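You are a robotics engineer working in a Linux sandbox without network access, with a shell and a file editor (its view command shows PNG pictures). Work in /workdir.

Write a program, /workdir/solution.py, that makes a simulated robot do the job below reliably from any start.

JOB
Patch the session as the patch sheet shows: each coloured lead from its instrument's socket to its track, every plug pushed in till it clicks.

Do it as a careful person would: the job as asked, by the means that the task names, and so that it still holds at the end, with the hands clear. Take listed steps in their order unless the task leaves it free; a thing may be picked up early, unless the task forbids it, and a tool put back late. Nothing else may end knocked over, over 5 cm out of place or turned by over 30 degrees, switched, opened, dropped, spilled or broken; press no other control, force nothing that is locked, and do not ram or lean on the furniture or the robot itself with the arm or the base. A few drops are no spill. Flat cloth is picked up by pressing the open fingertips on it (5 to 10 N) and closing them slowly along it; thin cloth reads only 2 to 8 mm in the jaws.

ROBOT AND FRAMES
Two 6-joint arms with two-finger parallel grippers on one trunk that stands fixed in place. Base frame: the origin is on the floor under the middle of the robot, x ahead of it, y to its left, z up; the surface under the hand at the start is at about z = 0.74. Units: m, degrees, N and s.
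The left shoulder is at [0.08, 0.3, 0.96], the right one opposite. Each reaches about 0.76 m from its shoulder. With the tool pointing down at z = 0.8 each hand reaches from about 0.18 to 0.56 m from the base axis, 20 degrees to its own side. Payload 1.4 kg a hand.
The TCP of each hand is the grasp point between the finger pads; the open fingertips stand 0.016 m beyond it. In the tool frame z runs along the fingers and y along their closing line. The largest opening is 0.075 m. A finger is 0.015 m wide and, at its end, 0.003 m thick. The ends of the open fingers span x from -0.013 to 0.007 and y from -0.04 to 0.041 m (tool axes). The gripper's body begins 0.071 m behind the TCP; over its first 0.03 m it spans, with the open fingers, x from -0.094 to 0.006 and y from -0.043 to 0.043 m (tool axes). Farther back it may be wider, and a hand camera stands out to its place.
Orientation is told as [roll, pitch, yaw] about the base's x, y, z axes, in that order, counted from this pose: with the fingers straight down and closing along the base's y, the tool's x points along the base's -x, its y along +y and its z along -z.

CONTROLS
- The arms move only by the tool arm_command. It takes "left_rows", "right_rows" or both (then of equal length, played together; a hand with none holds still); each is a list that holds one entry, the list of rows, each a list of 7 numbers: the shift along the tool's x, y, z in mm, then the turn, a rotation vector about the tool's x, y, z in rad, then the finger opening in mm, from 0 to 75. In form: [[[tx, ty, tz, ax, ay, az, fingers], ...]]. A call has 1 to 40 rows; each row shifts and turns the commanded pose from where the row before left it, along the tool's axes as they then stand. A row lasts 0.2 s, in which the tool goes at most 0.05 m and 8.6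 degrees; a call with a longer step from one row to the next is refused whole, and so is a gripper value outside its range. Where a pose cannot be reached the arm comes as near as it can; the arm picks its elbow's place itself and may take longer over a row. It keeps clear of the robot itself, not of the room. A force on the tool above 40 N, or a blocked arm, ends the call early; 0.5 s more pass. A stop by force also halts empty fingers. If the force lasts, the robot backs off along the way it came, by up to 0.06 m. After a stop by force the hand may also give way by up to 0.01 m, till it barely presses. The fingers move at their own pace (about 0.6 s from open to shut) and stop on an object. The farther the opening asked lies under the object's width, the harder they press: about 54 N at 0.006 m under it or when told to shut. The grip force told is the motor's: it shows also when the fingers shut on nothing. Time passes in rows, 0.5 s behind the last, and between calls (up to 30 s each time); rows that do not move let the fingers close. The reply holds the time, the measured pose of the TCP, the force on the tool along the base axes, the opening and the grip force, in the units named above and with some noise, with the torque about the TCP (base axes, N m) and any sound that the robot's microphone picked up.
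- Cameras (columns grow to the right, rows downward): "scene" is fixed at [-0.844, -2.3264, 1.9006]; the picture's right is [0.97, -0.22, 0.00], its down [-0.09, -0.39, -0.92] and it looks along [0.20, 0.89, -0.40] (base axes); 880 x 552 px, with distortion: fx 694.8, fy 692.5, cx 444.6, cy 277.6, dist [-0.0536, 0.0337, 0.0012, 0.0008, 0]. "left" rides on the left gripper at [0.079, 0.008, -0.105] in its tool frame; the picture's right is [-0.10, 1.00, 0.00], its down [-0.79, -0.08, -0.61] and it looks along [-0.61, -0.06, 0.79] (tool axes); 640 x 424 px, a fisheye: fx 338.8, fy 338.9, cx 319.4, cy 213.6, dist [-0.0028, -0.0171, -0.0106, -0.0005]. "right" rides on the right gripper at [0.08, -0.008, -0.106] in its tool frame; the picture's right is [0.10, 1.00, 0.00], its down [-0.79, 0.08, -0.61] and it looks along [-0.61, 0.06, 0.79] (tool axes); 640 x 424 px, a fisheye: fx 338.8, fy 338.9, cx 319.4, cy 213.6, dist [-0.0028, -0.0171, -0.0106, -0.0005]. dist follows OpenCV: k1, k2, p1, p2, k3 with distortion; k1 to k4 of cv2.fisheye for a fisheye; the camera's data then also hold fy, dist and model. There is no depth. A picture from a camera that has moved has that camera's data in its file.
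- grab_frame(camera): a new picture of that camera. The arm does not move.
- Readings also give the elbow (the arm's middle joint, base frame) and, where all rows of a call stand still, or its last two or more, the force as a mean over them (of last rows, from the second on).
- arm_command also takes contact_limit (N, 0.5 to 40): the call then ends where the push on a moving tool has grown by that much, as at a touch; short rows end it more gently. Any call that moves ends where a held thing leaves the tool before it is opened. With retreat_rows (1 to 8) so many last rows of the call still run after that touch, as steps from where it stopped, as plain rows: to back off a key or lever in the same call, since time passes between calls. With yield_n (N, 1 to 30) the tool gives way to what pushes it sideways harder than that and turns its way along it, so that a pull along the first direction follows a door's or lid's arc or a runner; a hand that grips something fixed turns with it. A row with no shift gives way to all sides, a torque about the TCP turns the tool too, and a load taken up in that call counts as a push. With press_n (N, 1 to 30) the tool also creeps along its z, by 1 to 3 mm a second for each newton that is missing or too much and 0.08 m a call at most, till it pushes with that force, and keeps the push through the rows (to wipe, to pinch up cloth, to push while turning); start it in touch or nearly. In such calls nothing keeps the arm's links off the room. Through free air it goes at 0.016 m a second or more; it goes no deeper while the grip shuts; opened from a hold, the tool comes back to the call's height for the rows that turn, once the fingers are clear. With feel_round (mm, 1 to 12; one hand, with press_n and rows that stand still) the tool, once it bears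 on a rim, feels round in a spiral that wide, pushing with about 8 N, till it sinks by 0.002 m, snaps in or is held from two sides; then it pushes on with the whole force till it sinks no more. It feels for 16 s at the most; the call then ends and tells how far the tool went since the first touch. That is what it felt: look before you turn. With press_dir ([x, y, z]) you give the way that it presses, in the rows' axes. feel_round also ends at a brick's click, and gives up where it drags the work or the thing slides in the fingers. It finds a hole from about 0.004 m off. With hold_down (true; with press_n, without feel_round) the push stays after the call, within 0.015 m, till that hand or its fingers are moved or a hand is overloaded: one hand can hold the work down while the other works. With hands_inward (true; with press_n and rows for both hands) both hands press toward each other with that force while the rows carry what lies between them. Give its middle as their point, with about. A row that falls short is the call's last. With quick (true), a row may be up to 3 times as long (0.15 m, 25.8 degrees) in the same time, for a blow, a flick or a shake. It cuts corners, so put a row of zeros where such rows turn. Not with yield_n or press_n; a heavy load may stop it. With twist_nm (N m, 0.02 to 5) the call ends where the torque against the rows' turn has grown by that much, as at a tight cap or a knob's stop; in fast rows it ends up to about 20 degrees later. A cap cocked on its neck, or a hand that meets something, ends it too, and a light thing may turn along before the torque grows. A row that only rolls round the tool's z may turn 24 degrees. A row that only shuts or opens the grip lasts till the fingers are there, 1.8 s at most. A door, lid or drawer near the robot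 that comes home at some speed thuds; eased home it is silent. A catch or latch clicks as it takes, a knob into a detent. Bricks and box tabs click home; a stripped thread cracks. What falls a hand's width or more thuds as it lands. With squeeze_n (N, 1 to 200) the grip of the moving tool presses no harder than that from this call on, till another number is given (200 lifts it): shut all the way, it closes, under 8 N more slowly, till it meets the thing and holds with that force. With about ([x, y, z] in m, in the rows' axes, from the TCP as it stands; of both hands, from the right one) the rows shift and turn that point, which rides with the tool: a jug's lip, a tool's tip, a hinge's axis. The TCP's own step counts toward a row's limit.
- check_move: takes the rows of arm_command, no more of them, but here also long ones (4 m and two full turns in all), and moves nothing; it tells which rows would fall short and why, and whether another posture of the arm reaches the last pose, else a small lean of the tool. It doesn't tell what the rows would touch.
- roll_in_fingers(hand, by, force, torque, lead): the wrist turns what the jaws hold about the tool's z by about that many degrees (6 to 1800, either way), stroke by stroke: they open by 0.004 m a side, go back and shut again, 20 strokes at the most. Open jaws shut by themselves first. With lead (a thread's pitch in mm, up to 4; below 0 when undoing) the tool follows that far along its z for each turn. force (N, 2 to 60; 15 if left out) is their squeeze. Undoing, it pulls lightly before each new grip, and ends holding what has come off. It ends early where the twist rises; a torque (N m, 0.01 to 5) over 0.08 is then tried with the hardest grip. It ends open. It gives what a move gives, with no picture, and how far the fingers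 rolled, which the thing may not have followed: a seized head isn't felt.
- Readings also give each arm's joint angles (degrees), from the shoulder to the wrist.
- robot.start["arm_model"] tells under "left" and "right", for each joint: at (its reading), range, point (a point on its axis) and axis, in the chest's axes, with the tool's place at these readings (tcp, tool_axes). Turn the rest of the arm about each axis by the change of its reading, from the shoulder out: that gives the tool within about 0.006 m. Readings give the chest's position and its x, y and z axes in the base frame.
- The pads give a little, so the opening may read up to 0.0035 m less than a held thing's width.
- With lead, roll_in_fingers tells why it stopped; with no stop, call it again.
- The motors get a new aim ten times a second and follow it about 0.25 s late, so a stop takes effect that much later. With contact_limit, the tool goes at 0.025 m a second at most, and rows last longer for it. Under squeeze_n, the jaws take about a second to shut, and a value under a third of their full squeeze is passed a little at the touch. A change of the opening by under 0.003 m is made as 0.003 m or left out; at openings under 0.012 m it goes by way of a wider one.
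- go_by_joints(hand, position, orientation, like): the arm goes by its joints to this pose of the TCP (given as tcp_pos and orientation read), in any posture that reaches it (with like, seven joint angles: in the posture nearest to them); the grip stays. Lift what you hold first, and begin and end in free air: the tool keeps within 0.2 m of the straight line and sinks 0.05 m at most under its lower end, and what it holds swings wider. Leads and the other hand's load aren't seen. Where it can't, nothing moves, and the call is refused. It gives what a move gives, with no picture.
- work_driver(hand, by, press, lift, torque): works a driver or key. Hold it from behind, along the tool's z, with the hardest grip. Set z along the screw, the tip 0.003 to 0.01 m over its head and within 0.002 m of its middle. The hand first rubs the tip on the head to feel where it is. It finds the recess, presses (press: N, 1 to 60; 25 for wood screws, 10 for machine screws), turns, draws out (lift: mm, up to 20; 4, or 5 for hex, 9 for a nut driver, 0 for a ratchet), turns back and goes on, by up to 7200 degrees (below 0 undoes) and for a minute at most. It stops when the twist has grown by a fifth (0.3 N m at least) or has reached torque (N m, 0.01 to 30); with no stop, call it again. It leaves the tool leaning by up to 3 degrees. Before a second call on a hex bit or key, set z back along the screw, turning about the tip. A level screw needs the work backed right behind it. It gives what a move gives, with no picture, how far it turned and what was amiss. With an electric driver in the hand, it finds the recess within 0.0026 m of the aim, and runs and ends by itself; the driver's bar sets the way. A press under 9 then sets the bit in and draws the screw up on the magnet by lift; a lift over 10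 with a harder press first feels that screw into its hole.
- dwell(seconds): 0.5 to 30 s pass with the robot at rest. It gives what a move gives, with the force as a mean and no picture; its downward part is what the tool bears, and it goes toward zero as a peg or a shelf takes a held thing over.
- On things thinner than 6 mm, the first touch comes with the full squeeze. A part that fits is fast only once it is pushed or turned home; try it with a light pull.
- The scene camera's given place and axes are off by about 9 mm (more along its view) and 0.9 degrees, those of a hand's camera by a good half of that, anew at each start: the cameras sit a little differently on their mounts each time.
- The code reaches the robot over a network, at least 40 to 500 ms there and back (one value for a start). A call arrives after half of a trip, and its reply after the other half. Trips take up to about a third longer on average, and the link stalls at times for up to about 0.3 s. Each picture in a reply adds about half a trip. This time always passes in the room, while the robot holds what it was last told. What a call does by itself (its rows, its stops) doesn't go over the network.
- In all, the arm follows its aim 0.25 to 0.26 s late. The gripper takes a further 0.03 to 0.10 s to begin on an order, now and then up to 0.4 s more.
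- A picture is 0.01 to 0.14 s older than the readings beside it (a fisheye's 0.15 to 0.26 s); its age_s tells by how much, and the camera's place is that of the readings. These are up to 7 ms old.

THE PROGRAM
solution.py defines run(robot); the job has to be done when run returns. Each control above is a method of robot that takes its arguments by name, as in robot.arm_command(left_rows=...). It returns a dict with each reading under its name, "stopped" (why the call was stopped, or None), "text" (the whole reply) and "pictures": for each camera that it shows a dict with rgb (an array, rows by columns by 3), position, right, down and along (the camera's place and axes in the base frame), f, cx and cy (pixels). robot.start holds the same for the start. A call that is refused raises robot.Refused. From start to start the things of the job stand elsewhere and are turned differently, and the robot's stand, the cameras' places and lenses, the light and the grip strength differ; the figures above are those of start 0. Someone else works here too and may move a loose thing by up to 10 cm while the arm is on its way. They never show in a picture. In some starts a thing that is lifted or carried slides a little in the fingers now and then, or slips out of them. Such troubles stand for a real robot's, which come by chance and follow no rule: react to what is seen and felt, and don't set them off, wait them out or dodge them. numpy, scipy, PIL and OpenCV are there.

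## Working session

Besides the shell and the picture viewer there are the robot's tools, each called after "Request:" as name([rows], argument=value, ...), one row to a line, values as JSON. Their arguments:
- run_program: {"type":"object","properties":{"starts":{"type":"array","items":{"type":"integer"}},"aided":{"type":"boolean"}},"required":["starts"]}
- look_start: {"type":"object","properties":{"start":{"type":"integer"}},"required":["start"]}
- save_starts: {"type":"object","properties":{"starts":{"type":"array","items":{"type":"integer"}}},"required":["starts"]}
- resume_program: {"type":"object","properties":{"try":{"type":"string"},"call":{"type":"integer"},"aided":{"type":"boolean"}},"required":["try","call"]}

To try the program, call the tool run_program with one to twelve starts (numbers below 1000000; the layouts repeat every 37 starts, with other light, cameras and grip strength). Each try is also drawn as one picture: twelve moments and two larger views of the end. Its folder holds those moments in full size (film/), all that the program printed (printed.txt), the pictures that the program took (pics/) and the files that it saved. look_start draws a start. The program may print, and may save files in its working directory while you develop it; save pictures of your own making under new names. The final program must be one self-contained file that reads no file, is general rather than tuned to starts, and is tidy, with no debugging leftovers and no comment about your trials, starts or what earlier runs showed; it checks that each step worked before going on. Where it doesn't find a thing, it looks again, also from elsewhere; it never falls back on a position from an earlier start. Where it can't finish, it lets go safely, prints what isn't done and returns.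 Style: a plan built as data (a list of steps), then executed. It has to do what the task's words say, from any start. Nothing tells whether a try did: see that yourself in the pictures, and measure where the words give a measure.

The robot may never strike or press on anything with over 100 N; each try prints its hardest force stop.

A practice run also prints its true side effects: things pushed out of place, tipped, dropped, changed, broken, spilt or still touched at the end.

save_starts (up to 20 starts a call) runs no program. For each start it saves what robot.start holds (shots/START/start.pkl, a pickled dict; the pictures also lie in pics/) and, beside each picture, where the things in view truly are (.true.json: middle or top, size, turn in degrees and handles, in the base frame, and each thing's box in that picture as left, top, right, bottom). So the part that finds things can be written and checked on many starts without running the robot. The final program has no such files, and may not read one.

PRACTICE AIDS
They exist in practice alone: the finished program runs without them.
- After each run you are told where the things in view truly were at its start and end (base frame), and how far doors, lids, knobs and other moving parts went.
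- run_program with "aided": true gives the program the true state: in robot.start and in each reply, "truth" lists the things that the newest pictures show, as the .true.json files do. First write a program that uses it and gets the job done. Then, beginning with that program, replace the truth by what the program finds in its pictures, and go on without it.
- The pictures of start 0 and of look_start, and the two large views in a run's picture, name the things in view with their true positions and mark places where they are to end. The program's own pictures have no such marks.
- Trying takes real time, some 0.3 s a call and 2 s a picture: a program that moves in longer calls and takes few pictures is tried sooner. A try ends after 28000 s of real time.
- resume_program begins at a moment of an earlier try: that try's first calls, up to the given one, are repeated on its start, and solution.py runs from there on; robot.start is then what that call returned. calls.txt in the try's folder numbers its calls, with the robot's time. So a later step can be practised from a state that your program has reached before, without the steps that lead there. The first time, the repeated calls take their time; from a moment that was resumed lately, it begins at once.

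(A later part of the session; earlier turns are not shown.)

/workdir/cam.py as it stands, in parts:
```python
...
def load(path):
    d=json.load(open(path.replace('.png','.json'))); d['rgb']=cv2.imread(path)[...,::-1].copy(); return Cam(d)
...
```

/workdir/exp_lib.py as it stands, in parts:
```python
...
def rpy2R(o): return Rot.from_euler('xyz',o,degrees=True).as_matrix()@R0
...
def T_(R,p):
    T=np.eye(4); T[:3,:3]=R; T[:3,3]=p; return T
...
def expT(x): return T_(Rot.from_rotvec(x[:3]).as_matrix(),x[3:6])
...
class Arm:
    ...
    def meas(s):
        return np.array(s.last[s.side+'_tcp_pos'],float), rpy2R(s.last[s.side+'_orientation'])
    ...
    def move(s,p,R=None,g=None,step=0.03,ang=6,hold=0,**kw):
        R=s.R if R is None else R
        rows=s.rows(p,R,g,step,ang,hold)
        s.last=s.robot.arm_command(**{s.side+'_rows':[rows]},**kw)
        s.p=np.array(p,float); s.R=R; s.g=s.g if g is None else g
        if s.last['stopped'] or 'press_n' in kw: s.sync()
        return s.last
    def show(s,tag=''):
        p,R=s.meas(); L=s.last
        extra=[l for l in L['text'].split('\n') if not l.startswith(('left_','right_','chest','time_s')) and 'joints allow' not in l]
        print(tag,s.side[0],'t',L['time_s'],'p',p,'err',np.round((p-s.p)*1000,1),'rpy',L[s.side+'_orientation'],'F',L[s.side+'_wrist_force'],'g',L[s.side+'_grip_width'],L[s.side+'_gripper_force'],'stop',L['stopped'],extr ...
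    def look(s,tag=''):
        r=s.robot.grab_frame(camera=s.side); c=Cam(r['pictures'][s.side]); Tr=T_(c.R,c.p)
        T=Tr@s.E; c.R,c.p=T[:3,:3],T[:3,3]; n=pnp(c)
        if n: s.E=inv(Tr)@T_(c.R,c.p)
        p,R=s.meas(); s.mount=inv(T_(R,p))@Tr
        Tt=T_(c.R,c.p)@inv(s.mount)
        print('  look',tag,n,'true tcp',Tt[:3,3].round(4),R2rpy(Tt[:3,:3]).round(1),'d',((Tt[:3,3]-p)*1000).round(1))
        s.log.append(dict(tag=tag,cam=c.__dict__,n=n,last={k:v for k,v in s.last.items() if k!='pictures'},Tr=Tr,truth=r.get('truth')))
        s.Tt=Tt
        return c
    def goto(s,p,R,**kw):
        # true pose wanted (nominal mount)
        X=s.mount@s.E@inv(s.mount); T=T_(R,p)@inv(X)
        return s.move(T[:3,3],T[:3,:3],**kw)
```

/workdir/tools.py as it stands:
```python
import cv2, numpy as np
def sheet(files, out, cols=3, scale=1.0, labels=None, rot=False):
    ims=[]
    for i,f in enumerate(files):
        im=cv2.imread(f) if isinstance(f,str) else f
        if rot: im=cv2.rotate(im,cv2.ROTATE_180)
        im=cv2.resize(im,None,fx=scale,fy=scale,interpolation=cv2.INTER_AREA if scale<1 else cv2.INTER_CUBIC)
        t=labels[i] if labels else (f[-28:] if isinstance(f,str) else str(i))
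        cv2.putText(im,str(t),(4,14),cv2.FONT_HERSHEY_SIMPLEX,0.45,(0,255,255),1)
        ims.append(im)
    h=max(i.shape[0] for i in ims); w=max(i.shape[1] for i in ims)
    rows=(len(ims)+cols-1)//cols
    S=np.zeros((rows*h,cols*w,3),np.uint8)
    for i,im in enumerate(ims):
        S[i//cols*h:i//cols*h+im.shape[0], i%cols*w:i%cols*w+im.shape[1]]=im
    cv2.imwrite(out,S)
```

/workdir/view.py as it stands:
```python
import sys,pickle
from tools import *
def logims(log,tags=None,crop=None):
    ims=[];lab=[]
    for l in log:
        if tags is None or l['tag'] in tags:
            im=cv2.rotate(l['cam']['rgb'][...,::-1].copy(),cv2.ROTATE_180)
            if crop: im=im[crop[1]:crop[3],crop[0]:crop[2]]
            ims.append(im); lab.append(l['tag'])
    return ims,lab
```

```bash
cd /workdir; grep -v "look a \|push[5-9]" runs/005_start0/printed.txt | sed 's/stop stopped in row.*/STOP/' | cut -c1-170 | head -52; python3 -c "
from view import *
A,L=pickle.load(open('runs/005_start0/out.pkl','rb'))
i,l=logims(A,['down','closed','push0','push4','push13']); j,m=logims(L,['l2'])
sheet(i+j,'tmp/a.png',cols=3,labels=l+m)
"
```

```text
  look first 15 true tcp [ 0.3829 -0.1918  0.9057] [  2.2 -28.2  -1.8] d [3.3 9.5 4.8]
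  look open 15 true tcp [ 0.438  -0.0999  0.8488] [  0.4 -34.3  -0.3] d [ 1.3 11.   4.9]
 l t 10.7 p [0.3604 0.0599 0.9716] err [ 0.4 -0.1  1.6] rpy [0.1, -49.9, -89.8] F [-0.6, -0.1, -0.1] g 0.0749 0.0 stop None []
  look l2 0 true tcp [0.3604 0.0599 0.9716] [  0.1 -49.9 -89.8] d [ 0. -0.  0.]
front30 r t 20.1 p [ 0.47   -0.1357  0.7814] err [0. 0. 0.] rpy [-2.5, -26.4, 2.4] F [-1.5, -1.4, -0.3] g 0.0134 0.1 STOP
  look front30 9 true tcp [ 0.4719 -0.1254  0.7846] [ -0.4 -29.7   0.3] d [ 1.9 10.3  3.2]
front35 r t 28.3 p [ 0.4775 -0.135   0.7803] err [0. 0. 0.] rpy [-2.3, -31.6, 2.6] F [0.2, -0.3, -0.8] g 0.0134 0.1 STOP
  look front35 10 true tcp [ 0.479  -0.1246  0.7854] [  0.1 -34.9   0.3] d [ 1.5 10.4  5.1]
front40 r t 36.5 p [ 0.485  -0.1348  0.7805] err [0. 0. 0.] rpy [-3.2, -36.8, 3.0] F [1.2, 0.3, 0.3] g 0.0134 0.0 STOP
  look front40 11 true tcp [ 0.4858 -0.1245  0.7874] [ -0.5 -39.9   0.5] d [ 0.8 10.3  6.9]
down25 r t 44.0 p [ 0.4383 -0.1347  0.7595] err [0. 0. 0.] rpy [-1.8, -22.3, 1.9] F [0.0, 0.1, 1.2] g 0.0134 0.1 STOP
  look down25 11 true tcp [ 0.4413 -0.1246  0.7619] [  0.3 -25.7  -0.2] d [ 3.  10.1  2.4]
down35 r t 51.4 p [ 0.4373 -0.1351  0.7569] err [0. 0. 0.] rpy [-2.5, -31.4, 2.3] F [-1.3, 0.4, 3.1] g 0.0134 0.1 STOP
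  look down35 11 true tcp [ 0.4391 -0.1244  0.7624] [  0.1 -34.7  -0.1] d [ 1.8 10.7  5.5]
down40 r t 58.7 p [ 0.4392 -0.1358  0.7552] err [0. 0. 0.] rpy [-2.8, -36.9, 2.7] F [0.6, 0.3, 1.2] g 0.0134 0.0 STOP
  look down40 11 true tcp [ 0.4403 -0.1248  0.7625] [  0.1 -40.2   0. ] d [ 1.1 11.   7.3]
down45 r t 65.9 p [ 0.4392 -0.1343  0.754 ] err [0. 0. 0.] rpy [-3.8, -41.8, 3.4] F [-0.1, -0.1, 0.0] g 0.0134 0.0 STOP
  look down45 12 true tcp [ 0.4395 -0.1236  0.7621] [ -0.5 -45.1   0.3] d [ 0.3 10.7  8.1]
down50 r t 73.3 p [ 0.4421 -0.1335  0.7521] err [0. 0. 0.] rpy [-2.7, -47.3, 3.1] F [-0.1, -0.5, -0.1] g 0.0134 0.0 STOP
  look down50 12 true tcp [ 0.4421 -0.1241  0.762 ] [  1.2 -50.5  -0.7] d [0.  9.4 9.9]
  look hover 15 true tcp [ 0.4166 -0.203   0.8481] [ -1.3 -36.5   0.8] d [2.4 8.8 6.6]
  look hover 12 true tcp [ 0.415  -0.2524  0.8035] [ -1.2 -36.9   0.6] d [3.2 6.9 7.1]
  look hover2 11 true tcp [ 0.4138 -0.2502  0.7789] [ -0.7 -36.4   0.2] d [3.4 6.  7.1]
down r t 83.1 p [ 0.4106 -0.2553  0.7554] err [0. 0. 0.] rpy [-2.2, -32.7, 2.5] F [0.3, 0.1, -0.6] g 0.0305 0.0 STOP
  look down 10 true tcp [ 0.414  -0.2492  0.7624] [ -0.6 -36.4   0.3] d [3.4 6.1 7. ]
closed r t 85.4 p [ 0.4107 -0.2547  0.7559] err [ 0.1  0.6 -0.5] rpy [-2.2, -32.7, 2.5] F [0.7, -0.4, 0.7] g 0.0134 54.4 stop None []
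  look closed 10 true tcp [ 0.4139 -0.2484  0.7625] [ -0.6 -36.3   0.4] d [3.2 6.3 6.6]
lifted r t 87.0 p [ 0.4087 -0.2497  0.7824] err [-2.   0.5  0.5] rpy [-2.2, -32.6, 2.6] F [-0.2, -0.5, -0.5] g 0.0134 54.0 stop None []
  look lifted 12 true tcp [ 0.4119 -0.2432  0.7894] [ -0.5 -36.1   0.4] d [3.2 6.5 7. ]
near r t 88.6 p [ 0.4289 -0.2502  0.7818] err [-1.8  0.8  0.7] rpy [-2.2, -32.6, 2.3] F [-0.8, 0.2, -1.0] g 0.0132 54.1 stop None []
  look near 12 true tcp [ 0.4318 -0.2426  0.7886] [ -0.6 -36.2   0.4] d [2.9 7.6 6.8]
near r t 90.2 p [ 0.429  -0.2514  0.7815] err [-1.8  0.9  0.5] rpy [-2.3, -32.5, 2.3] F [-0.3, -0.6, 0.9] g 0.0132 54.3 stop None []
  look near 12 true tcp [ 0.432  -0.2435  0.7885] [ -0.7 -36.1   0.4] d [3.  7.9 7. ]
push r t 92.3 p [ 0.4346 -0.2517  0.7813] err [-0.2  0.6  0.3] rpy [-2.3, -32.7, 2.3] F [-1.2, -0.2, -0.2] g 0.0132 54.1 stop None []
  look push0 13 true tcp [ 0.4374 -0.244   0.7885] [ -0.7 -36.2   0.4] d [2.8 7.7 7.2]
push r t 94.3 p [ 0.4373 -0.2511  0.7815] err [-1.5  1.2  0.5] rpy [-2.3, -32.6, 2.4] F [-1.9, 0.0, 0.7] g 0.0132 53.8 stop None []
  look push1 13 true tcp [ 0.4402 -0.2438  0.7885] [ -0.7 -36.    0.4] d [2.9 7.3 7. ]
push r t 96.4 p [ 0.4378 -0.2515  0.7813] err [-5.   0.8  0.3] rpy [-2.2, -32.0, 2.4] F [-6.5, 1.0, 5.0] g 0.0132 54.0 stop None []
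  look push2 13 true tcp [ 0.4408 -0.2434  0.7886] [ -0.6 -35.5   0.6] d [3.  8.1 7.3]
push r t 98.4 p [ 0.438  -0.2514  0.7795] err [-8.8  0.9 -1.5] rpy [-2.1, -31.1, 2.5] F [-7.5, -0.5, 4.9] g 0.0132 54.1 stop None []
  look push3 12 true tcp [ 0.4405 -0.2431  0.7863] [ -0.5 -34.7   0.7] d [2.5 8.3 6.8]
push r t 100.4 p [ 0.4386 -0.2513  0.7768] err [-12.2   1.   -4.2] rpy [-2.3, -30.1, 2.6] F [-7.1, 0.2, 4.9] g 0.0132 53.1 stop None []
  look push4 13 true tcp [ 0.4412 -0.2431  0.7831] [ -0.8 -33.6   0.8] d [2.6 8.2 6.3]
push r t 102.5 p [ 0.4391 -0.2513  0.7756] err [-15.7   1.   -5.4] rpy [-2.3, -29.0, 2.7] F [-7.3, 0.0, 4.7] g 0.0132 53.6 stop None []
push r t 104.7 p [ 0.4394 -0.2517  0.775 ] err [-19.4   0.6  -6. ] rpy [-2.3, -28.4, 2.7] F [-7.9, 0.4, 5.1] g 0.0132 54.1 stop None []
push r t 106.7 p [ 0.4399 -0.252   0.7728] err [-22.9   0.3  -8.2] rpy [-2.1, -27.8, 2.7] F [-8.8, 0.4, 4.3] g 0.0132 53.8 stop None []
push r t 108.7 p [ 0.4404 -0.2518  0.7723] err [-26.4   0.5  -8.7] rpy [-2.2, -27.0, 2.8] F [-9.7, 0.3, 4.8] g 0.0132 53.5 stop None []
push r t 110.7 p [ 0.4412 -0.252   0.7714] err [-29.6   0.3  -9.6] rpy [-2.2, -26.1, 2.8] F [-11.7, -0.2, 5.7] g 0.0132 53.8 stop None []
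push r t 112.7 p [ 0.4416 -0.2522  0.7706] err [-33.2   0.1 -10.4] rpy [-2.2, -25.5, 2.8] F [-11.7, 1.2, 5.6] g 0.0132 54.2 stop None []
  look push10 11 true tcp [ 0.4428 -0.2437  0.7749] [ -0.9 -28.8   1.2] d [1.2 8.5 4.3]
push r t 114.8 p [ 0.443  -0.2519  0.7708] err [-35.8   0.4 -10.2] rpy [-2.1, -24.7, 2.9] F [-11.4, -0.1, 5.2] g 0.0132 54.5 stop None []
  look push11 11 true tcp [ 0.4442 -0.2436  0.7748] [ -0.8 -27.9   1.4] d [1.2 8.3 4. ]
```

View /workdir/tmp/a.png

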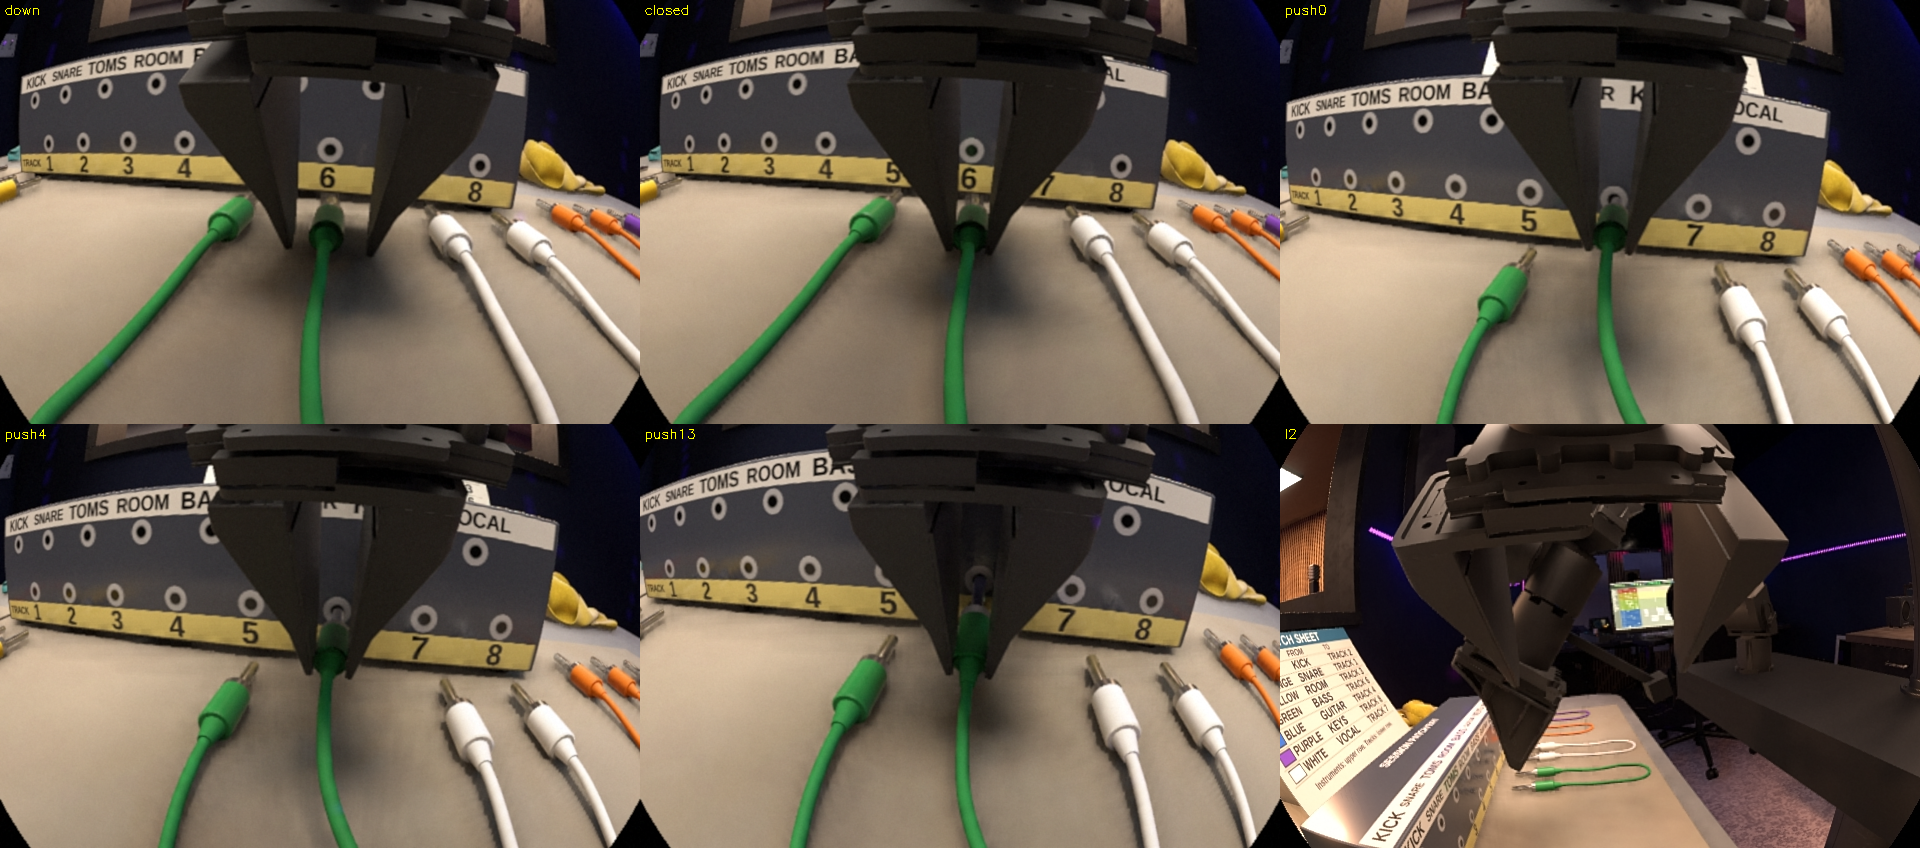

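```bash
cd /workdir; cat >> exp_lib.py <<'E'
class Kin:
    def __init__(s,start,side):
        m=start['arm_model'][side]; idx=[0,1,3,4,5,6]; s.idx=idx
        s.q0=np.radians(np.array(m['at'])[idx]); s.lim=np.radians(np.array(m['range'])[idx])
        s.pt=np.array(m['point'])[idx]+start['chest position']; s.ax=np.array(m['axis'])[idx]; s.ax/=np.linalg.norm(s.ax,axis=1)[:,None]
        u,_,v=np.linalg.svd(np.array(m['tool_axes']).T); s.T0=T_(u@v,np.array(m['tcp'])+start['chest position'])
    def fk(s,q,jac=False):
        T=np.eye(4); A=[];P=[]
        for a,p,d in zip(s.ax,s.pt,q-s.q0):
            A.append(T[:3,:3]@a); P.append(T[:3,:3]@p+T[:3,3])
            R=cv2.Rodrigues(a*d)[0]; T=T@T_(R,p-R@p)
        T=T@s.T0
        if not jac: return T
        A=np.array(A); return T,np.vstack([np.cross(A,T[:3,3]-np.array(P)).T,A.T])
    def ik(s,T,q):
        q=q.copy()
        for i in range(40):
            F,J=s.fk(q,True); e=np.r_[T[:3,3]-F[:3,3],cv2.Rodrigues(T[:3,:3]@F[:3,:3].T)[0].ravel()]
            if np.abs(e).max()<1e-6: break
            d=np.linalg.solve(J.T@J+1e-6*np.eye(6),J.T@e); q+=d*min(1,0.4/np.abs(d).max())
        return q
E
cat > t7.py <<'E'
from exp_lib import *
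A,L=pickle.load(open('runs/005_start0/out.pkl','rb'))
st=pickle.load(open('shots/0/start.pkl','rb')); K=Kin(st,'right')
near=[l for l in A if l['tag']=='near'][-1]['last']
pc=np.array(near['right_tcp_pos'])-np.array([-1.8,.9,.5])/1000
np.set_printoptions(suppress=True,linewidth=200)
for l in A:
    r=l['last']; q=np.radians(np.array(r['right_joint angles'])[K.idx]); T,J=K.fk(q,True)
    if l['tag'].startswith('push'):
        pc=pc+[0.004,0,0]; qc=K.ik(T_(rpy2R([-2.2,-32.7,2.4]),pc),q)
        tau=J.T@np.r_[r['right_wrist_force'],r['right_torque']]
        print(l['tag'],((T[:3,3]-r['right_tcp_pos'])*1000).round(1),'dq',np.degrees(qc-q).round(1),'tau',(-tau).round(2),'K',(-tau/(qc-q))[1:4].round(0),r['right_torque'])
E
python3 t7.py
```

```text
push0 [ 0.1 -0.2  0. ] dq [-0.1  0.1  0.  -0.1 -0.3 -0.3] tau [-0.01 -0.3  -0.57 -0.3   0.    0.04] K [ -280. -6060.   258.] [-0.01, 0.01, 0.03]
push1 [-0.1  0.5 -0.3] dq [-0.4  0.2 -0.1 -0.3 -0.2 -0.3] tau [-0.06 -0.05 -0.57 -0.32  0.   -0.02] K [-15. 301.  68.] [-0.01, -0.04, -0.03]
push2 [0.1 0.4 0.1] dq [-0.3  0.6 -0.4 -0.9  0.  -0.2] tau [-0.73  1.05 -1.   -0.61  0.22 -0.03] K [103. 133.  40.] [0.01, -0.37, 0.03]
push3 [0.2 0.2 0. ] dq [-0.3  0.5 -0.5 -1.7  0.2 -0.2] tau [-0.21  0.71 -1.63 -1.01  0.01  0.03] K [ 82. 204.  35.] [0.02, -0.29, 0.03]
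push4 [-0.3  0.1 -0.2] dq [-0.4  0.2 -0.5 -2.3  0.1 -0.3] tau [-0.43  0.76 -1.46 -0.93  0.09 -0.  ] K [213. 170.  23.] [-0.01, -0.28, 0.01]
push5 [ 0.4 -0.1  0.2] dq [-0.4  0.1 -0.1 -3.6  0.2 -0.2] tau [-0.36  0.58 -1.68 -1.1   0.11 -0.02] K [281. 719.  17.] [0.04, -0.2, 0.01]
push6 [0.3 0.2 0. ] dq [-0.4  0.3 -0.5 -4.1  0.3 -0.3] tau [-0.53  0.65 -1.78 -1.18  0.14 -0.02] K [113. 211.  17.] [-0.01, -0.24, 0.0]
push7 [-0.1 -0.1 -0.2] dq [-0.3  0.2 -0.8 -4.4  0.5 -0.2] tau [-0.59  0.19 -2.36 -1.46  0.19 -0.01] K [ 44. 161.  19.] [0.01, -0.25, 0.02]
push8 [-0.2 -0.3 -0.3] dq [-0.4  0.4 -0.9 -5.2  0.5 -0.3] tau [-0.6   0.28 -2.54 -1.58  0.21 -0.02] K [ 45. 161.  17.] [0.04, -0.33, 0.02]
push9 [ 0.1 -0.1  0.2] dq [-0.4  0.4 -0.8 -6.2  0.6 -0.3] tau [-0.49  0.28 -3.13 -1.97  0.12 -0.  ] K [ 42. 232.  18.] [0.01, -0.39, 0.01]
push10 [ 0.3 -0.2  0.1] dq [-0.3  0.5 -1.1 -6.6  0.7 -0.3] tau [-1.06  0.26 -3.08 -1.96  0.38 -0.03] K [ 30. 168.  17.] [0.02, -0.38, 0.05]
push11 [ 0.1  0.2 -0.3] dq [-0.4  0.5 -0.8 -7.7  0.9 -0.3] tau [-0.53  0.14 -3.13 -1.99  0.18 -0.01] K [ 15. 213.  15.] [0.05, -0.37, 0.02]
push12 [-0.2 -0.1 -0.3] dq [-0.4  0.3 -0.8 -8.3  0.8 -0.3] tau [-1.16 -0.53 -4.03 -2.46  0.42 -0.05] K [-89. 276.  17.] [0.0, -0.36, 0.03]
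push13 [ 0.6 -0.   0.3] dq [-0.5  0.4 -1.  -8.5  0.8 -0.4] tau [-0.54 -0.62 -4.1  -2.53  0.15  0.02] K [-96. 225.  17.] [0.0, -0.32, 0.03]
```

```bash
cd /workdir; cat > main.py <<'E'
KJ=np.array([150,170,170,15,15,15.])
def run(robot):
    A=Arm(robot,'right'); K=Kin(robot.start,'right')
    A.move([0.38,-0.2,0.90],rpy2R([0,-25,0]),hold=1,g=13)
    A.E=expT(np.array([-6.700e-02,-1.080e-02,3.710e-02,2.000e-04,-2.600e-03,6.900e-03]))
    A.look('first')
    Rg=rpy2R([0,-36,0])
    tgt=np.array([0.425,-0.252+0.0045,0.755])-Rg@np.array([0,0,0.008])
    A.goto(tgt+[0,0,0.04],Rg,g=30,hold=1); A.look('hover')
    A.goto(tgt+[0,0,0.015],Rg,hold=1); A.look('hover2')
    A.goto(tgt+[0,0,-0.01],Rg,step=0.003,contact_limit=3); A.show('down'); A.look('down')
    A.move(A.p+[0,0,0.000],g=0,hold=3); A.show('closed'); A.look('closed')
    T0=A.Tt.copy()
    A.goto(T0[:3,3]+[0,0.0045,0.0265],T0[:3,:3],hold=1); A.show('lifted'); A.look('lifted')
    for i in range(2):
        d=T0[:3,3]+[0.017+i*0.004,0.0045,0.0265]-A.Tt[:3,3]
        A.move(A.p+d,hold=1); A.show('near'); A.look('near')
    p0,Rr=A.meas(); p0=p0+(T0[:3,3]+[0.021,0.0045,0.0265]-A.Tt[:3,3])
    q=np.radians(np.array(A.last['right_joint angles'])[K.idx]); F=0; s=0
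    ax=np.array([1,0,0.])
    for i in range(24):
        s_goal=s+0.004
        q=K.ik(T_(Rr,p0+ax*s_goal),q); T,J=K.fk(q,True)
        w=np.r_[ax*F,np.cross(Rr@[0,0,0.008],ax*F)]
        Tc=K.fk(q+J.T@w/KJ)
        A.move(Tc[:3,3],Tc[:3,:3],step=0.003,hold=1)
        s1=(A.meas()[0]-p0)@ax
        A.show('push F%.1f s%.1f'%(F,s1*1000)); A.look('push%d'%i)
        if s1-s<0.002: F+=2
        s=s1
        if F>26 or 'click' in A.last['text']: break
    q=K.ik(T_(Rr,p0+ax*s),q)
    A.move(p0+ax*s,Rr,step=0.005,hold=1); A.show('relax')
    A.move(A.p,g=24,hold=2); A.show('open'); A.look('open2')
    A.move(A.p+[-0.02,0,0.04]); A.look('away')
    pickle.dump((A.log,[]),open('out.pkl','wb'))
E
cat exp_lib.py main.py > solution.py
```

```text
(no output)
```

Request:
run_program(starts=[0], aided=true)

```text
start 0: the program crashed; ended at 57 s after 55 calls; force stops 0; side effects: pb green b is still touched; picture: runs/006_start0/film.png
truly, at the start (base frame, m): red jack lead middle [0.387, 0.155, 0.751]; red jack plug middle [0.49, 0.173, 0.755], turned -92.0 degrees; red jack plug middle [0.488, 0.129, 0.755], turned -92.0 degrees; orange jack lead middle [0.398, -0.446, 0.751]; orange jack plug middle [0.5, -0.423, 0.755], turned -90.0 degrees; orange jack plug middle [0.5, -0.467, 0.755], turned -90.0 degrees; yellow jack lead middle [0.338, 0.009, 0.751]; yellow jack plug middle [0.44, 0.032, 0.755], turned -90.0 degrees; yellow jack plug middle [0.44, -0.012, 0.755], turned -90.0 degrees; green jack lead middle [0.338, -0.23, 0.751]; green jack plug middle [0.44, -0.208, 0.755], turned -90.0 degrees; green jack plug middle [0.44, -0.252, 0.755], turned -90.0 degrees; blue jack lead middle [0.39, 0.247, 0.751]; blue jack plug middle [0.493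, 0.265, 0.755], turned -92.0 degrees; blue jack plug middle [0.492, 0.221, 0.755], turned -92.0 degrees; purple jack lead middle [0.398, -0.541, 0.751]
truly, at the end (base frame, m): red jack lead middle [0.387, 0.155, 0.751]; red jack plug middle [0.49, 0.173, 0.755], turned -92.0 degrees; red jack plug middle [0.488, 0.129, 0.755], turned -92.0 degrees; orange jack lead middle [0.398, -0.446, 0.751]; orange jack plug middle [0.5, -0.423, 0.755], turned -90.0 degrees; orange jack plug middle [0.5, -0.467, 0.755], turned -90.0 degrees; yellow jack lead middle [0.339, 0.009, 0.751]; yellow jack plug middle [0.44, 0.032, 0.755], turned -90.0 degrees; yellow jack plug middle [0.44, -0.012, 0.755], turned -90.0 degrees; green jack lead middle [0.385, -0.255, 0.763]; green jack plug middle [0.458, -0.191, 0.755], turned -74.0 degrees; green jack plug middle [0.5, -0.253, 0.783], turned -87.0 degrees; blue jack lead middle [0.39, 0.247, 0.751]; blue jack plug middle [0.493, 0.265, 0.755], turned -92.0 degrees; blue jack plug middle [0.492, 0.221, 0.755], turned -92.0 degrees; purple jack lead middle [0.398, -0.541, 0.751]
  -0.2427  0.7899] [ -0.8 -33.7   0.9] d [-1.3  7.9  4.3]
push F14.0 s27.3 r t 44.3 p [ 0.4663 -0.2504  0.7859] err [-64.1  -3.3 -38.4] rpy [-2.2, -31.0, 2.5] F [-17.2, -1.3, 0.4] g 0.0134 53.7 stop None []
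  look push13 12 true tcp [ 0.4644 -0.2429  0.7899] [ -0.8 -33.7   0.9] d [-1.9  7.5  4. ]
push F16.0 s28.6 r t 46.5 p [ 0.4676 -0.2511  0.7867] err [-71.8  -4.3 -44.9] rpy [-1.6, -30.8, 2.2] F [-20.7, 0.2, -0.4] g 0.0134 53.9 stop None []
  look push14 12 true tcp [ 0.4649 -0.2431  0.7904] [ -0.2 -33.3   0.6] d [-2.7  8.   3.7]
push F18.0 s29.2 r t 48.8 p [ 0.4682 -0.2507  0.787 ] err [-80.2  -4.3 -52.1] rpy [-1.8, -31.1, 2.3] F [-16.7, -0.8, -1.4] g 0.0134 53.5 stop None []
  look push15 12 true tcp [ 0.4647 -0.2427  0.7901] [ -0.4 -33.4   0.8] d [-3.5  8.   3.1]
push F20.0 s30.0 r t 51.0 p [ 0.469  -0.2506  0.7873] err [-87.4  -4.4 -59.6] rpy [-1.8, -30.7, 2.3] F [-25.3, -0.9, 0.5] g 0.0134 54.3 stop None []
  look push16 12 true tcp [ 0.4651 -0.2427  0.7905] [ -0.4 -33.    0.8] d [-3.9  7.9  3.2]
push F22.0 s43.8 r t 53.2 p [ 0.4828 -0.2538  0.7909] err [-81.6  -7.9 -64.1] rpy [-3.2, -33.5, 4.4] F [-12.2, -1.8, -10.0] g 0.0134 54.0 stop None []
  look push17 12 true tcp [ 0.4642 -0.2418  0.789 ] [ -2.  -37.7   0.4] d [-18.6  12.   -1.9]
push F22.0 s39.9 r t 55.6 p [ 0.4789 -0.2565  0.7856] err [0. 0. 0.] rpy [-4.3, -29.4, 6.9] F [4.5, 1.4, -8.5] g 0.0134 54.3 stop stopped in row 6 (right hand): the arm was blocked; the commanded pose is now the measured one ['stops so far: 1', 'stopped in row 6 (right hand): the arm was blocked; the commanded pose is now the measured one']
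  look push18 12 true tcp [ 0.4648 -0.2425  0.7903] [ -3.3 -32.8   2.4] d [-14.1  14.    4.7]
Traceback (most recent call last):
  File "solution.py", line 148, in run
    A.move(Tc[:3,3],Tc[:3,:3],step=0.003,hold=1)
    ~~~~~~^^^^^^^^^^^^^^^^^^^^^^^^^^^^^^^^^^^^^^
  File "solution.py", line 80, in move
    s.last=s.robot.arm_command(**{s.side+'_rows':[rows]},**kw)
           ~~~~~~~~~~~~~~~~~~~^^^^^^^^^^^^^^^^^^^^^^^^^^^^^^^^
Refused: the rows must be a list of 1 to 40 entries
```

```bash
cd /workdir; grep -v "Traceback" runs/006_start0/printed.txt | sed 's/stop stopped in row.*/STOP/; s/stop None//' | cut -c1-170 | sed -n 10,44p; python3 -c "
from view import *
import glob
f=sorted(glob.glob('runs/006_start0/pics/*right.png'))
print(len(f))
sheet([cv2.imread(f[i])[100:340,160:480] for i in (8,11,14,17,22,25,26,27)],'tmp/a.png',cols=4,rot=True,scale=1.3)
"
```

```text
near r t 14.3 p [ 0.4344 -0.2503  0.783 ] err [-1.3  0.3 -0.4] rpy [-2.0, -32.4, 2.0] F [-0.9, -0.3, 1.2] g 0.0134 54.4  []
  look near 13 true tcp [ 0.4376 -0.2427  0.7902] [ -0.4 -35.9   0.1] d [3.2 7.6 7.2]
near r t 15.9 p [ 0.4387 -0.2502  0.7822] err [-1.2  1.   0.1] rpy [-2.0, -32.4, 2.0] F [-1.3, -0.9, -0.2] g 0.0134 54.4  []
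  look near 13 true tcp [ 0.4415 -0.2425  0.789 ] [ -0.4 -35.9   0.1] d [2.8 7.7 6.8]
push F0.0 s2.6 r t 17.7 p [ 0.4416 -0.2497  0.7816] err [-1.4  1.3 -0.5] rpy [-2.1, -32.4, 2.1] F [-1.8, -0.4, -0.2] g 0.0134 53.7  []
  look push0 13 true tcp [ 0.4446 -0.2421  0.7885] [ -0.5 -35.9   0.1] d [3.  7.6 6.9]
push F0.0 s5.7 r t 19.3 p [ 0.4447 -0.2497  0.7819] err [-0.9  1.3 -0.2] rpy [-2.1, -32.4, 2.1] F [-1.3, -0.9, -0.5] g 0.0134 54.4  []
  look push1 13 true tcp [ 0.4475 -0.2421  0.7888] [ -0.5 -35.9   0.2] d [2.8 7.6 6.9]
push F0.0 s9.0 r t 21.1 p [ 0.448  -0.2501  0.7823] err [-0.7  0.9  0.2] rpy [-2.1, -32.4, 2.1] F [-0.4, -0.1, 0.8] g 0.0134 54.3  []
  look push2 13 true tcp [ 0.451  -0.2424  0.7891] [ -0.5 -36.    0.2] d [3.  7.7 6.8]
push F0.0 s12.9 r t 22.9 p [ 0.4519 -0.2498  0.7817] err [-0.1  1.2 -0.4] rpy [-2.1, -32.5, 2.1] F [-2.5, -0.8, 1.2] g 0.0134 54.4  []
  look push3 13 true tcp [ 0.4548 -0.2422  0.7888] [ -0.5 -36.2   0.2] d [2.9 7.6 7.1]
push F0.0 s13.9 r t 24.8 p [ 0.4529 -0.2501  0.7823] err [-3.   0.9  0.2] rpy [-2.2, -31.9, 2.2] F [-6.3, 0.8, 4.6] g 0.0134 53.9  []
  look push4 13 true tcp [ 0.4556 -0.2424  0.7893] [ -0.6 -35.5   0.3] d [2.7 7.7 7. ]
push F2.0 s15.6 r t 27.1 p [ 0.4546 -0.2501  0.7827] err [-11.6   0.2  -4.5] rpy [-2.0, -32.1, 2.1] F [-4.0, -0.4, 2.6] g 0.0134 53.9  []
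  look push5 13 true tcp [ 0.4569 -0.2423  0.789 ] [ -0.4 -35.6   0.2] d [2.3 7.8 6.3]
push F4.0 s18.2 r t 29.6 p [ 0.4572 -0.2499  0.7834] err [-19.8  -0.3  -9.2] rpy [-1.9, -31.7, 2.1] F [-6.7, -0.1, 2.3] g 0.0134 54.2  []
  look push6 13 true tcp [ 0.4586 -0.2423  0.7894] [ -0.3 -35.1   0.2] d [1.4 7.6 6. ]
push F4.0 s20.6 r t 31.2 p [ 0.4596 -0.25    0.7837] err [-20.   -0.3  -8.9] rpy [-1.7, -31.9, 2.0] F [-3.9, 0.4, 1.3] g 0.0134 53.8  []
  look push7 13 true tcp [ 0.4609 -0.2421  0.7897] [ -0.2 -35.3   0.2] d [1.3 7.9 6. ]
push F4.0 s22.4 r t 32.8 p [ 0.4614 -0.2502  0.7832] err [-20.6  -0.5  -9.4] rpy [-1.8, -31.8, 2.1] F [-8.5, -0.5, 2.6] g 0.0134 53.5  []
  look push8 12 true tcp [ 0.4628 -0.2423  0.7894] [ -0.3 -35.1   0.3] d [1.4 7.9 6.2]
push F6.0 s23.7 r t 35.2 p [ 0.4627 -0.2505  0.7843] err [-30.   -1.4 -14. ] rpy [-2.1, -31.3, 2.4] F [-9.3, -1.2, 3.4] g 0.0134 54.4  []
  look push9 12 true tcp [ 0.4634 -0.2428  0.7899] [ -0.6 -34.5   0.7] d [0.7 7.7 5.6]
push F8.0 s24.8 r t 37.5 p [ 0.4638 -0.2508  0.7842] err [-38.9  -2.3 -20.2] rpy [-1.8, -31.2, 2.3] F [-15.6, 0.1, 5.5] g 0.0134 53.9  []
  look push10 12 true tcp [ 0.4638 -0.2426  0.7899] [ -0.4 -34.3   0.6] d [0.  8.2 5.7]
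push F10.0 s25.7 r t 39.7 p [ 0.4647 -0.2507  0.785 ] err [-47.7  -2.7 -25.7] rpy [-1.9, -31.1, 2.4] F [-13.9, 0.1, 4.3] g 0.0134 54.1  []
  look push11 12 true tcp [ 0.4644 -0.2429  0.7901] [ -0.4 -34.1   0.7] d [-0.3  7.8  5.1]
push F12.0 s26.3 r t 42.0 p [ 0.4653 -0.2506  0.7856] err [-56.4  -3.  -31.8] rpy [-2.1, -30.9, 2.5] F [-14.1, 0.5, 3.1] g 0.0134 54.1  []
  look push12 12 true tcp [ 0.464  -0.2427  0.7899] [ -0.8 -33.7   0.9] d [-1.3  7.9  4.3]
push F14.0 s27.3 r t 44.3 p [ 0.4663 -0.2504  0.7859] err [-64.1  -3.3 -38.4] rpy [-2.2, -31.0, 2.5] F [-17.2, -1.3, 0.4] g 0.0134 53.7  []
  look push13 12 true tcp [ 0.4644 -0.2429  0.7899] [ -0.8 -33.7   0.9] d [-1.9  7.5  4. ]
push F16.0 s28.6 r t 46.5 p [ 0.4676 -0.2511  0.7867] err [-71.8  -4.3 -44.9] rpy [-1.6, -30.8, 2.2] F [-20.7, 0.2, -0.4] g 0.0134 53.9  []
  look push14 12 true tcp [ 0.4649 -0.2431  0.7904] [ -0.2 -33.3   0.6] d [-2.7  8.   3.7]
push F18.0 s29.2 r t 48.8 p [ 0.4682 -0.2507  0.787 ] err [-80.2  -4.3 -52.1] rpy [-1.8, -31.1, 2.3] F [-16.7, -0.8, -1.4] g 0.0134 53.5  []
28
```

View /workdir/tmp/a.png

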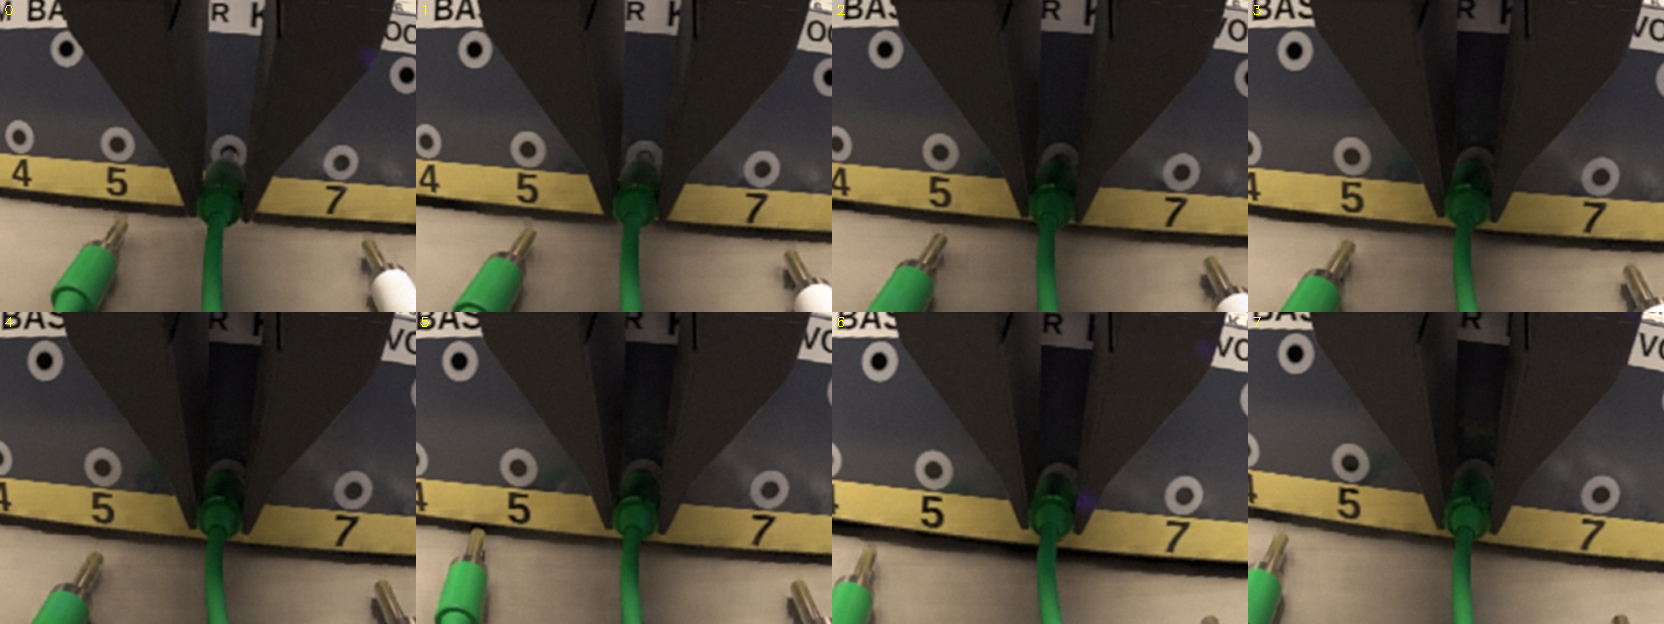

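```bash
cd /workdir; python3 - <<'E'
s=open('exp_lib.py').read()
s=s.replace("        if n: s.E=","        if r['text']!='taken': print('   grab text',r['text'])\n        if n: s.E=")
open('exp_lib.py','w').write(s)
E
cat > main.py <<'E'
KJ=np.array([150,170,170,13.5,15,15.])
def run(robot):
    A=Arm(robot,'right'); K=Kin(robot.start,'right'); L=Arm(robot,'left')
    A.move([0.38,-0.2,0.90],rpy2R([0,-25,0]),hold=1,g=13)
    A.E=expT(np.array([-6.700e-02,-1.080e-02,3.710e-02,2.000e-04,-2.600e-03,6.900e-03]))
    A.look('first')
    Rg=rpy2R([0,-36,0])
    tgt=np.array([0.425,-0.012+0.0045,0.755])-Rg@np.array([0,0,0.008])
    A.goto(tgt+[0,0,0.04],Rg,g=30,hold=1); A.look('hover')
    A.goto(tgt+[0,0,0.015],Rg,hold=1); A.look('hover2')
    A.goto(tgt+[0,0,-0.01],Rg,step=0.003,contact_limit=3); A.show('down'); A.look('down')
    A.move(A.p+[0,0,0.000],g=0,hold=3); A.show('closed'); A.look('closed')
    T0=A.Tt.copy(); dy=0.0145
    L.move([0.40,0.16,0.90],rpy2R([0,-25,-45]),hold=1)
    L.move([0.46,0.115,0.83],rpy2R([0,-35,-90]),hold=1); L.show(); L.look('l2')
    A.goto(T0[:3,3]+[0,dy,0.0265],T0[:3,:3],hold=1); A.show('lifted'); A.look('lifted')
    for i in range(2):
        d=T0[:3,3]+[0.017+i*0.004,dy,0.0265]-A.Tt[:3,3]
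        A.move(A.p+d,hold=1); A.show('near'); A.look('near')
    L.look('near')
    p0,Rr=A.meas(); p0=p0+(T0[:3,3]+[0.021,dy,0.0265]-A.Tt[:3,3])
    q=np.radians(np.array(A.last['right_joint angles'])[K.idx]); F=0; s=0
    ax=np.array([1,0,0.])
    for i in range(24):
        s_goal=s+0.004
        q=K.ik(T_(Rr,p0+ax*s_goal),q); T,J=K.fk(q,True)
        w=np.r_[ax*F,np.cross(Rr@[0,0,0.008],ax*F)]
        Tc=K.fk(q+J.T@w/KJ)
        A.move(Tc[:3,3],Tc[:3,:3],step=0.003,hold=1)
        s1=(A.meas()[0]-p0)@ax
        A.show('push F%.1f s%.1f'%(F,s1*1000)); A.look('push%d'%i); L.look('push%d'%i)
        if s1-s<0.002: F+=2
        s=s1
        if F>16 or 'click' in A.last['text']: break
    q=K.ik(T_(Rr,p0+ax*s),q)
    A.move(p0+ax*s,Rr,step=0.005,hold=1); A.show('relax')
    A.move(A.p,g=24,hold=2); A.show('open'); A.look('open2')
    A.move(A.p+[-0.02,0,0.04]); A.look('away'); L.look('away')
    pickle.dump((A.log,L.log),open('out.pkl','wb'))
E
cat exp_lib.py main.py > solution.py
```

```text
(no output)
```

Request:
run_program(starts=[0], aided=true)

```text
start 0: the program ran to its end; ended at 86 s after 92 calls; force stops 0; side effects: none; picture: runs/007_start0/film.png
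truly, at the start (base frame, m): red jack lead middle [0.387, 0.155, 0.751]; red jack plug middle [0.49, 0.173, 0.755], turned -92.0 degrees; red jack plug middle [0.488, 0.129, 0.755], turned -92.0 degrees; orange jack lead middle [0.398, -0.446, 0.751]; orange jack plug middle [0.5, -0.423, 0.755], turned -90.0 degrees; orange jack plug middle [0.5, -0.467, 0.755], turned -90.0 degrees; yellow jack lead middle [0.338, 0.009, 0.751]; yellow jack plug middle [0.44, 0.032, 0.755], turned -90.0 degrees; yellow jack plug middle [0.44, -0.012, 0.755], turned -90.0 degrees; green jack lead middle [0.338, -0.23, 0.751]; green jack plug middle [0.44, -0.208, 0.755], turned -90.0 degrees; green jack plug middle [0.44, -0.252, 0.755], turned -90.0 degrees; blue jack lead middle [0.39, 0.247, 0.751]; blue jack plug middle [0.493, 0.265, 0.755], turned -92.0 degrees; blue jack plug middle [0.492, 0.221, 0.755], turned -92.0 degrees; purple jack lead middle [0.398, -0.541, 0.751]
truly, at the end (base frame, m): red jack lead middle [0.387, 0.155, 0.751]; red jack plug middle [0.49, 0.173, 0.755], turned -92.0 degrees; red jack plug middle [0.488, 0.129, 0.755], turned -92.0 degrees; orange jack lead middle [0.398, -0.446, 0.751]; orange jack plug middle [0.5, -0.423, 0.755], turned -90.0 degrees; orange jack plug middle [0.5, -0.467, 0.755], turned -90.0 degrees; yellow jack lead middle [0.412, 0.001, 0.763]; yellow jack plug middle [0.472, 0.061, 0.755], turned -76.0 degrees; yellow jack plug middle [0.53, 0.008, 0.782], turned -95.0 degrees; green jack lead middle [0.338, -0.23, 0.751]; green jack plug middle [0.44, -0.208, 0.755], turned -90.0 degrees; green jack plug middle [0.44, -0.252, 0.755], turned -90.0 degrees; blue jack lead middle [0.39, 0.247, 0.751]; blue jack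 plug middle [0.493, 0.265, 0.755], turned -92.0 degrees; blue jack plug middle [0.492, 0.221, 0.755], turned -92.0 degrees; purple jack lead middle [0.398, -0.541, 0.751]
608 0.1153 0.8321] [  0.1 -35.  -90.2] d [-0.  0.  0.]
push F14.0 s40.9 r t 63.5 p [ 0.4829 -0.0076  0.7881] err [-58.1  -7.3 -32.4] rpy [-3.0, -31.3, 2.7] F [-21.2, -1.1, 3.4] g 0.0134 54.0 stop None []
  look push16 6 true tcp [0.4757 0.0067 0.7895] [ -0.4 -33.6   1.2] d [-7.2 14.3  1.4]
  look push16 0 true tcp [0.4608 0.1153 0.8321] [  0.1 -35.  -90.2] d [-0. -0.  0.]
push F16.0 s54.9 r t 66.2 p [ 0.4969 -0.0034  0.7887] err [-52.3  -3.4 -37.6] rpy [0.1, -33.2, -0.4] F [-14.9, -0.8, -5.8] g 0.0134 53.8 stop None []
  look push17 0 true tcp [0.49   0.011  0.7906] [  2.8 -35.4  -2.1] d [-6.9 14.4  1.9]
  look push17 0 true tcp [0.4608 0.1153 0.8321] [  0.1 -35.  -90.2] d [0. 0. 0.]
push F16.0 s70.1 r t 69.1 p [ 5.121e-01 -6.000e-04  7.895e-01] err [-51.5   0.3 -37.5] rpy [2.1, -33.9, -3.3] F [-11.9, 2.6, -9.7] g 0.0134 53.9 stop None []
  look push18 0 true tcp [0.5057 0.014  0.7917] [  4.9 -36.1  -5.1] d [-6.4 14.6  2.2]
  look push18 0 true tcp [0.4608 0.1153 0.8321] [  0.1 -35.  -90.2] d [0. 0. 0.]
push F16.0 s76.7 r t 72.1 p [ 0.5187 -0.0008  0.7911] err [-60.5   1.  -36.6] rpy [2.2, -32.4, -3.6] F [-18.2, 1.6, 1.4] g 0.0137 53.8 stop None []
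  look push19 0 true tcp [0.5124 0.0138 0.7935] [  5.  -34.6  -5.3] d [-6.3 14.6  2.4]
  look push19 0 true tcp [0.4608 0.1153 0.8321] [  0.1 -35.  -90.2] d [ 0. -0.  0.]
push F16.0 s78.7 r t 74.7 p [ 0.5207 -0.0008  0.7923] err [-65.2   1.5 -35.7] rpy [1.7, -31.2, -3.3] F [-20.6, 1.2, 4.8] g 0.0137 54.7 stop None []
  look push20 0 true tcp [0.5144 0.0138 0.7948] [  4.4 -33.4  -5. ] d [-6.3 14.6  2.5]
  look push20 0 true tcp [0.4608 0.1153 0.8321] [  0.1 -35.  -90.2] d [ 0. -0.  0.]
push F16.0 s79.5 r t 76.6 p [ 0.5215 -0.0008  0.7928] err [-66.4   1.6 -35.3] rpy [1.6, -30.9, -3.2] F [-22.4, 0.6, 7.2] g 0.0137 54.2 stop None []
  look push21 0 true tcp [0.5152 0.0138 0.7953] [  4.3 -33.1  -4.9] d [-6.3 14.6  2.5]
  look push21 0 true tcp [0.4608 0.1153 0.8321] [  0.1 -35.  -90.2] d [ 0. -0.  0.]
relax r t 81.7 p [ 5.142e-01 -2.000e-04  7.866e-01] err [-7.3  6.9  0.5] rpy [-0.7, -31.9, -0.9] F [-9.0, 2.6, 6.9] g 0.0137 54.4 stop None []
open r t 83.2 p [ 0.5159 -0.0033  0.7857] err [-5.6  3.8 -0.4] rpy [-3.1, -32.0, 2.6] F [-4.8, 2.4, 4.0] g 0.0235 0.1 stop None []
  look open2 0 true tcp [0.5087 0.011  0.787 ] [ -0.5 -34.3   1.1] d [-7.2 14.3  1.3]
  look away 0 true tcp [0.4948 0.0075 0.8237] [ -0.9 -35.1   1.5] d [-7.2 14.3  1.1]
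  look away 0 true tcp [0.4608 0.1153 0.8321] [  0.1 -35.  -90.2] d [0. 0. 0.]
```

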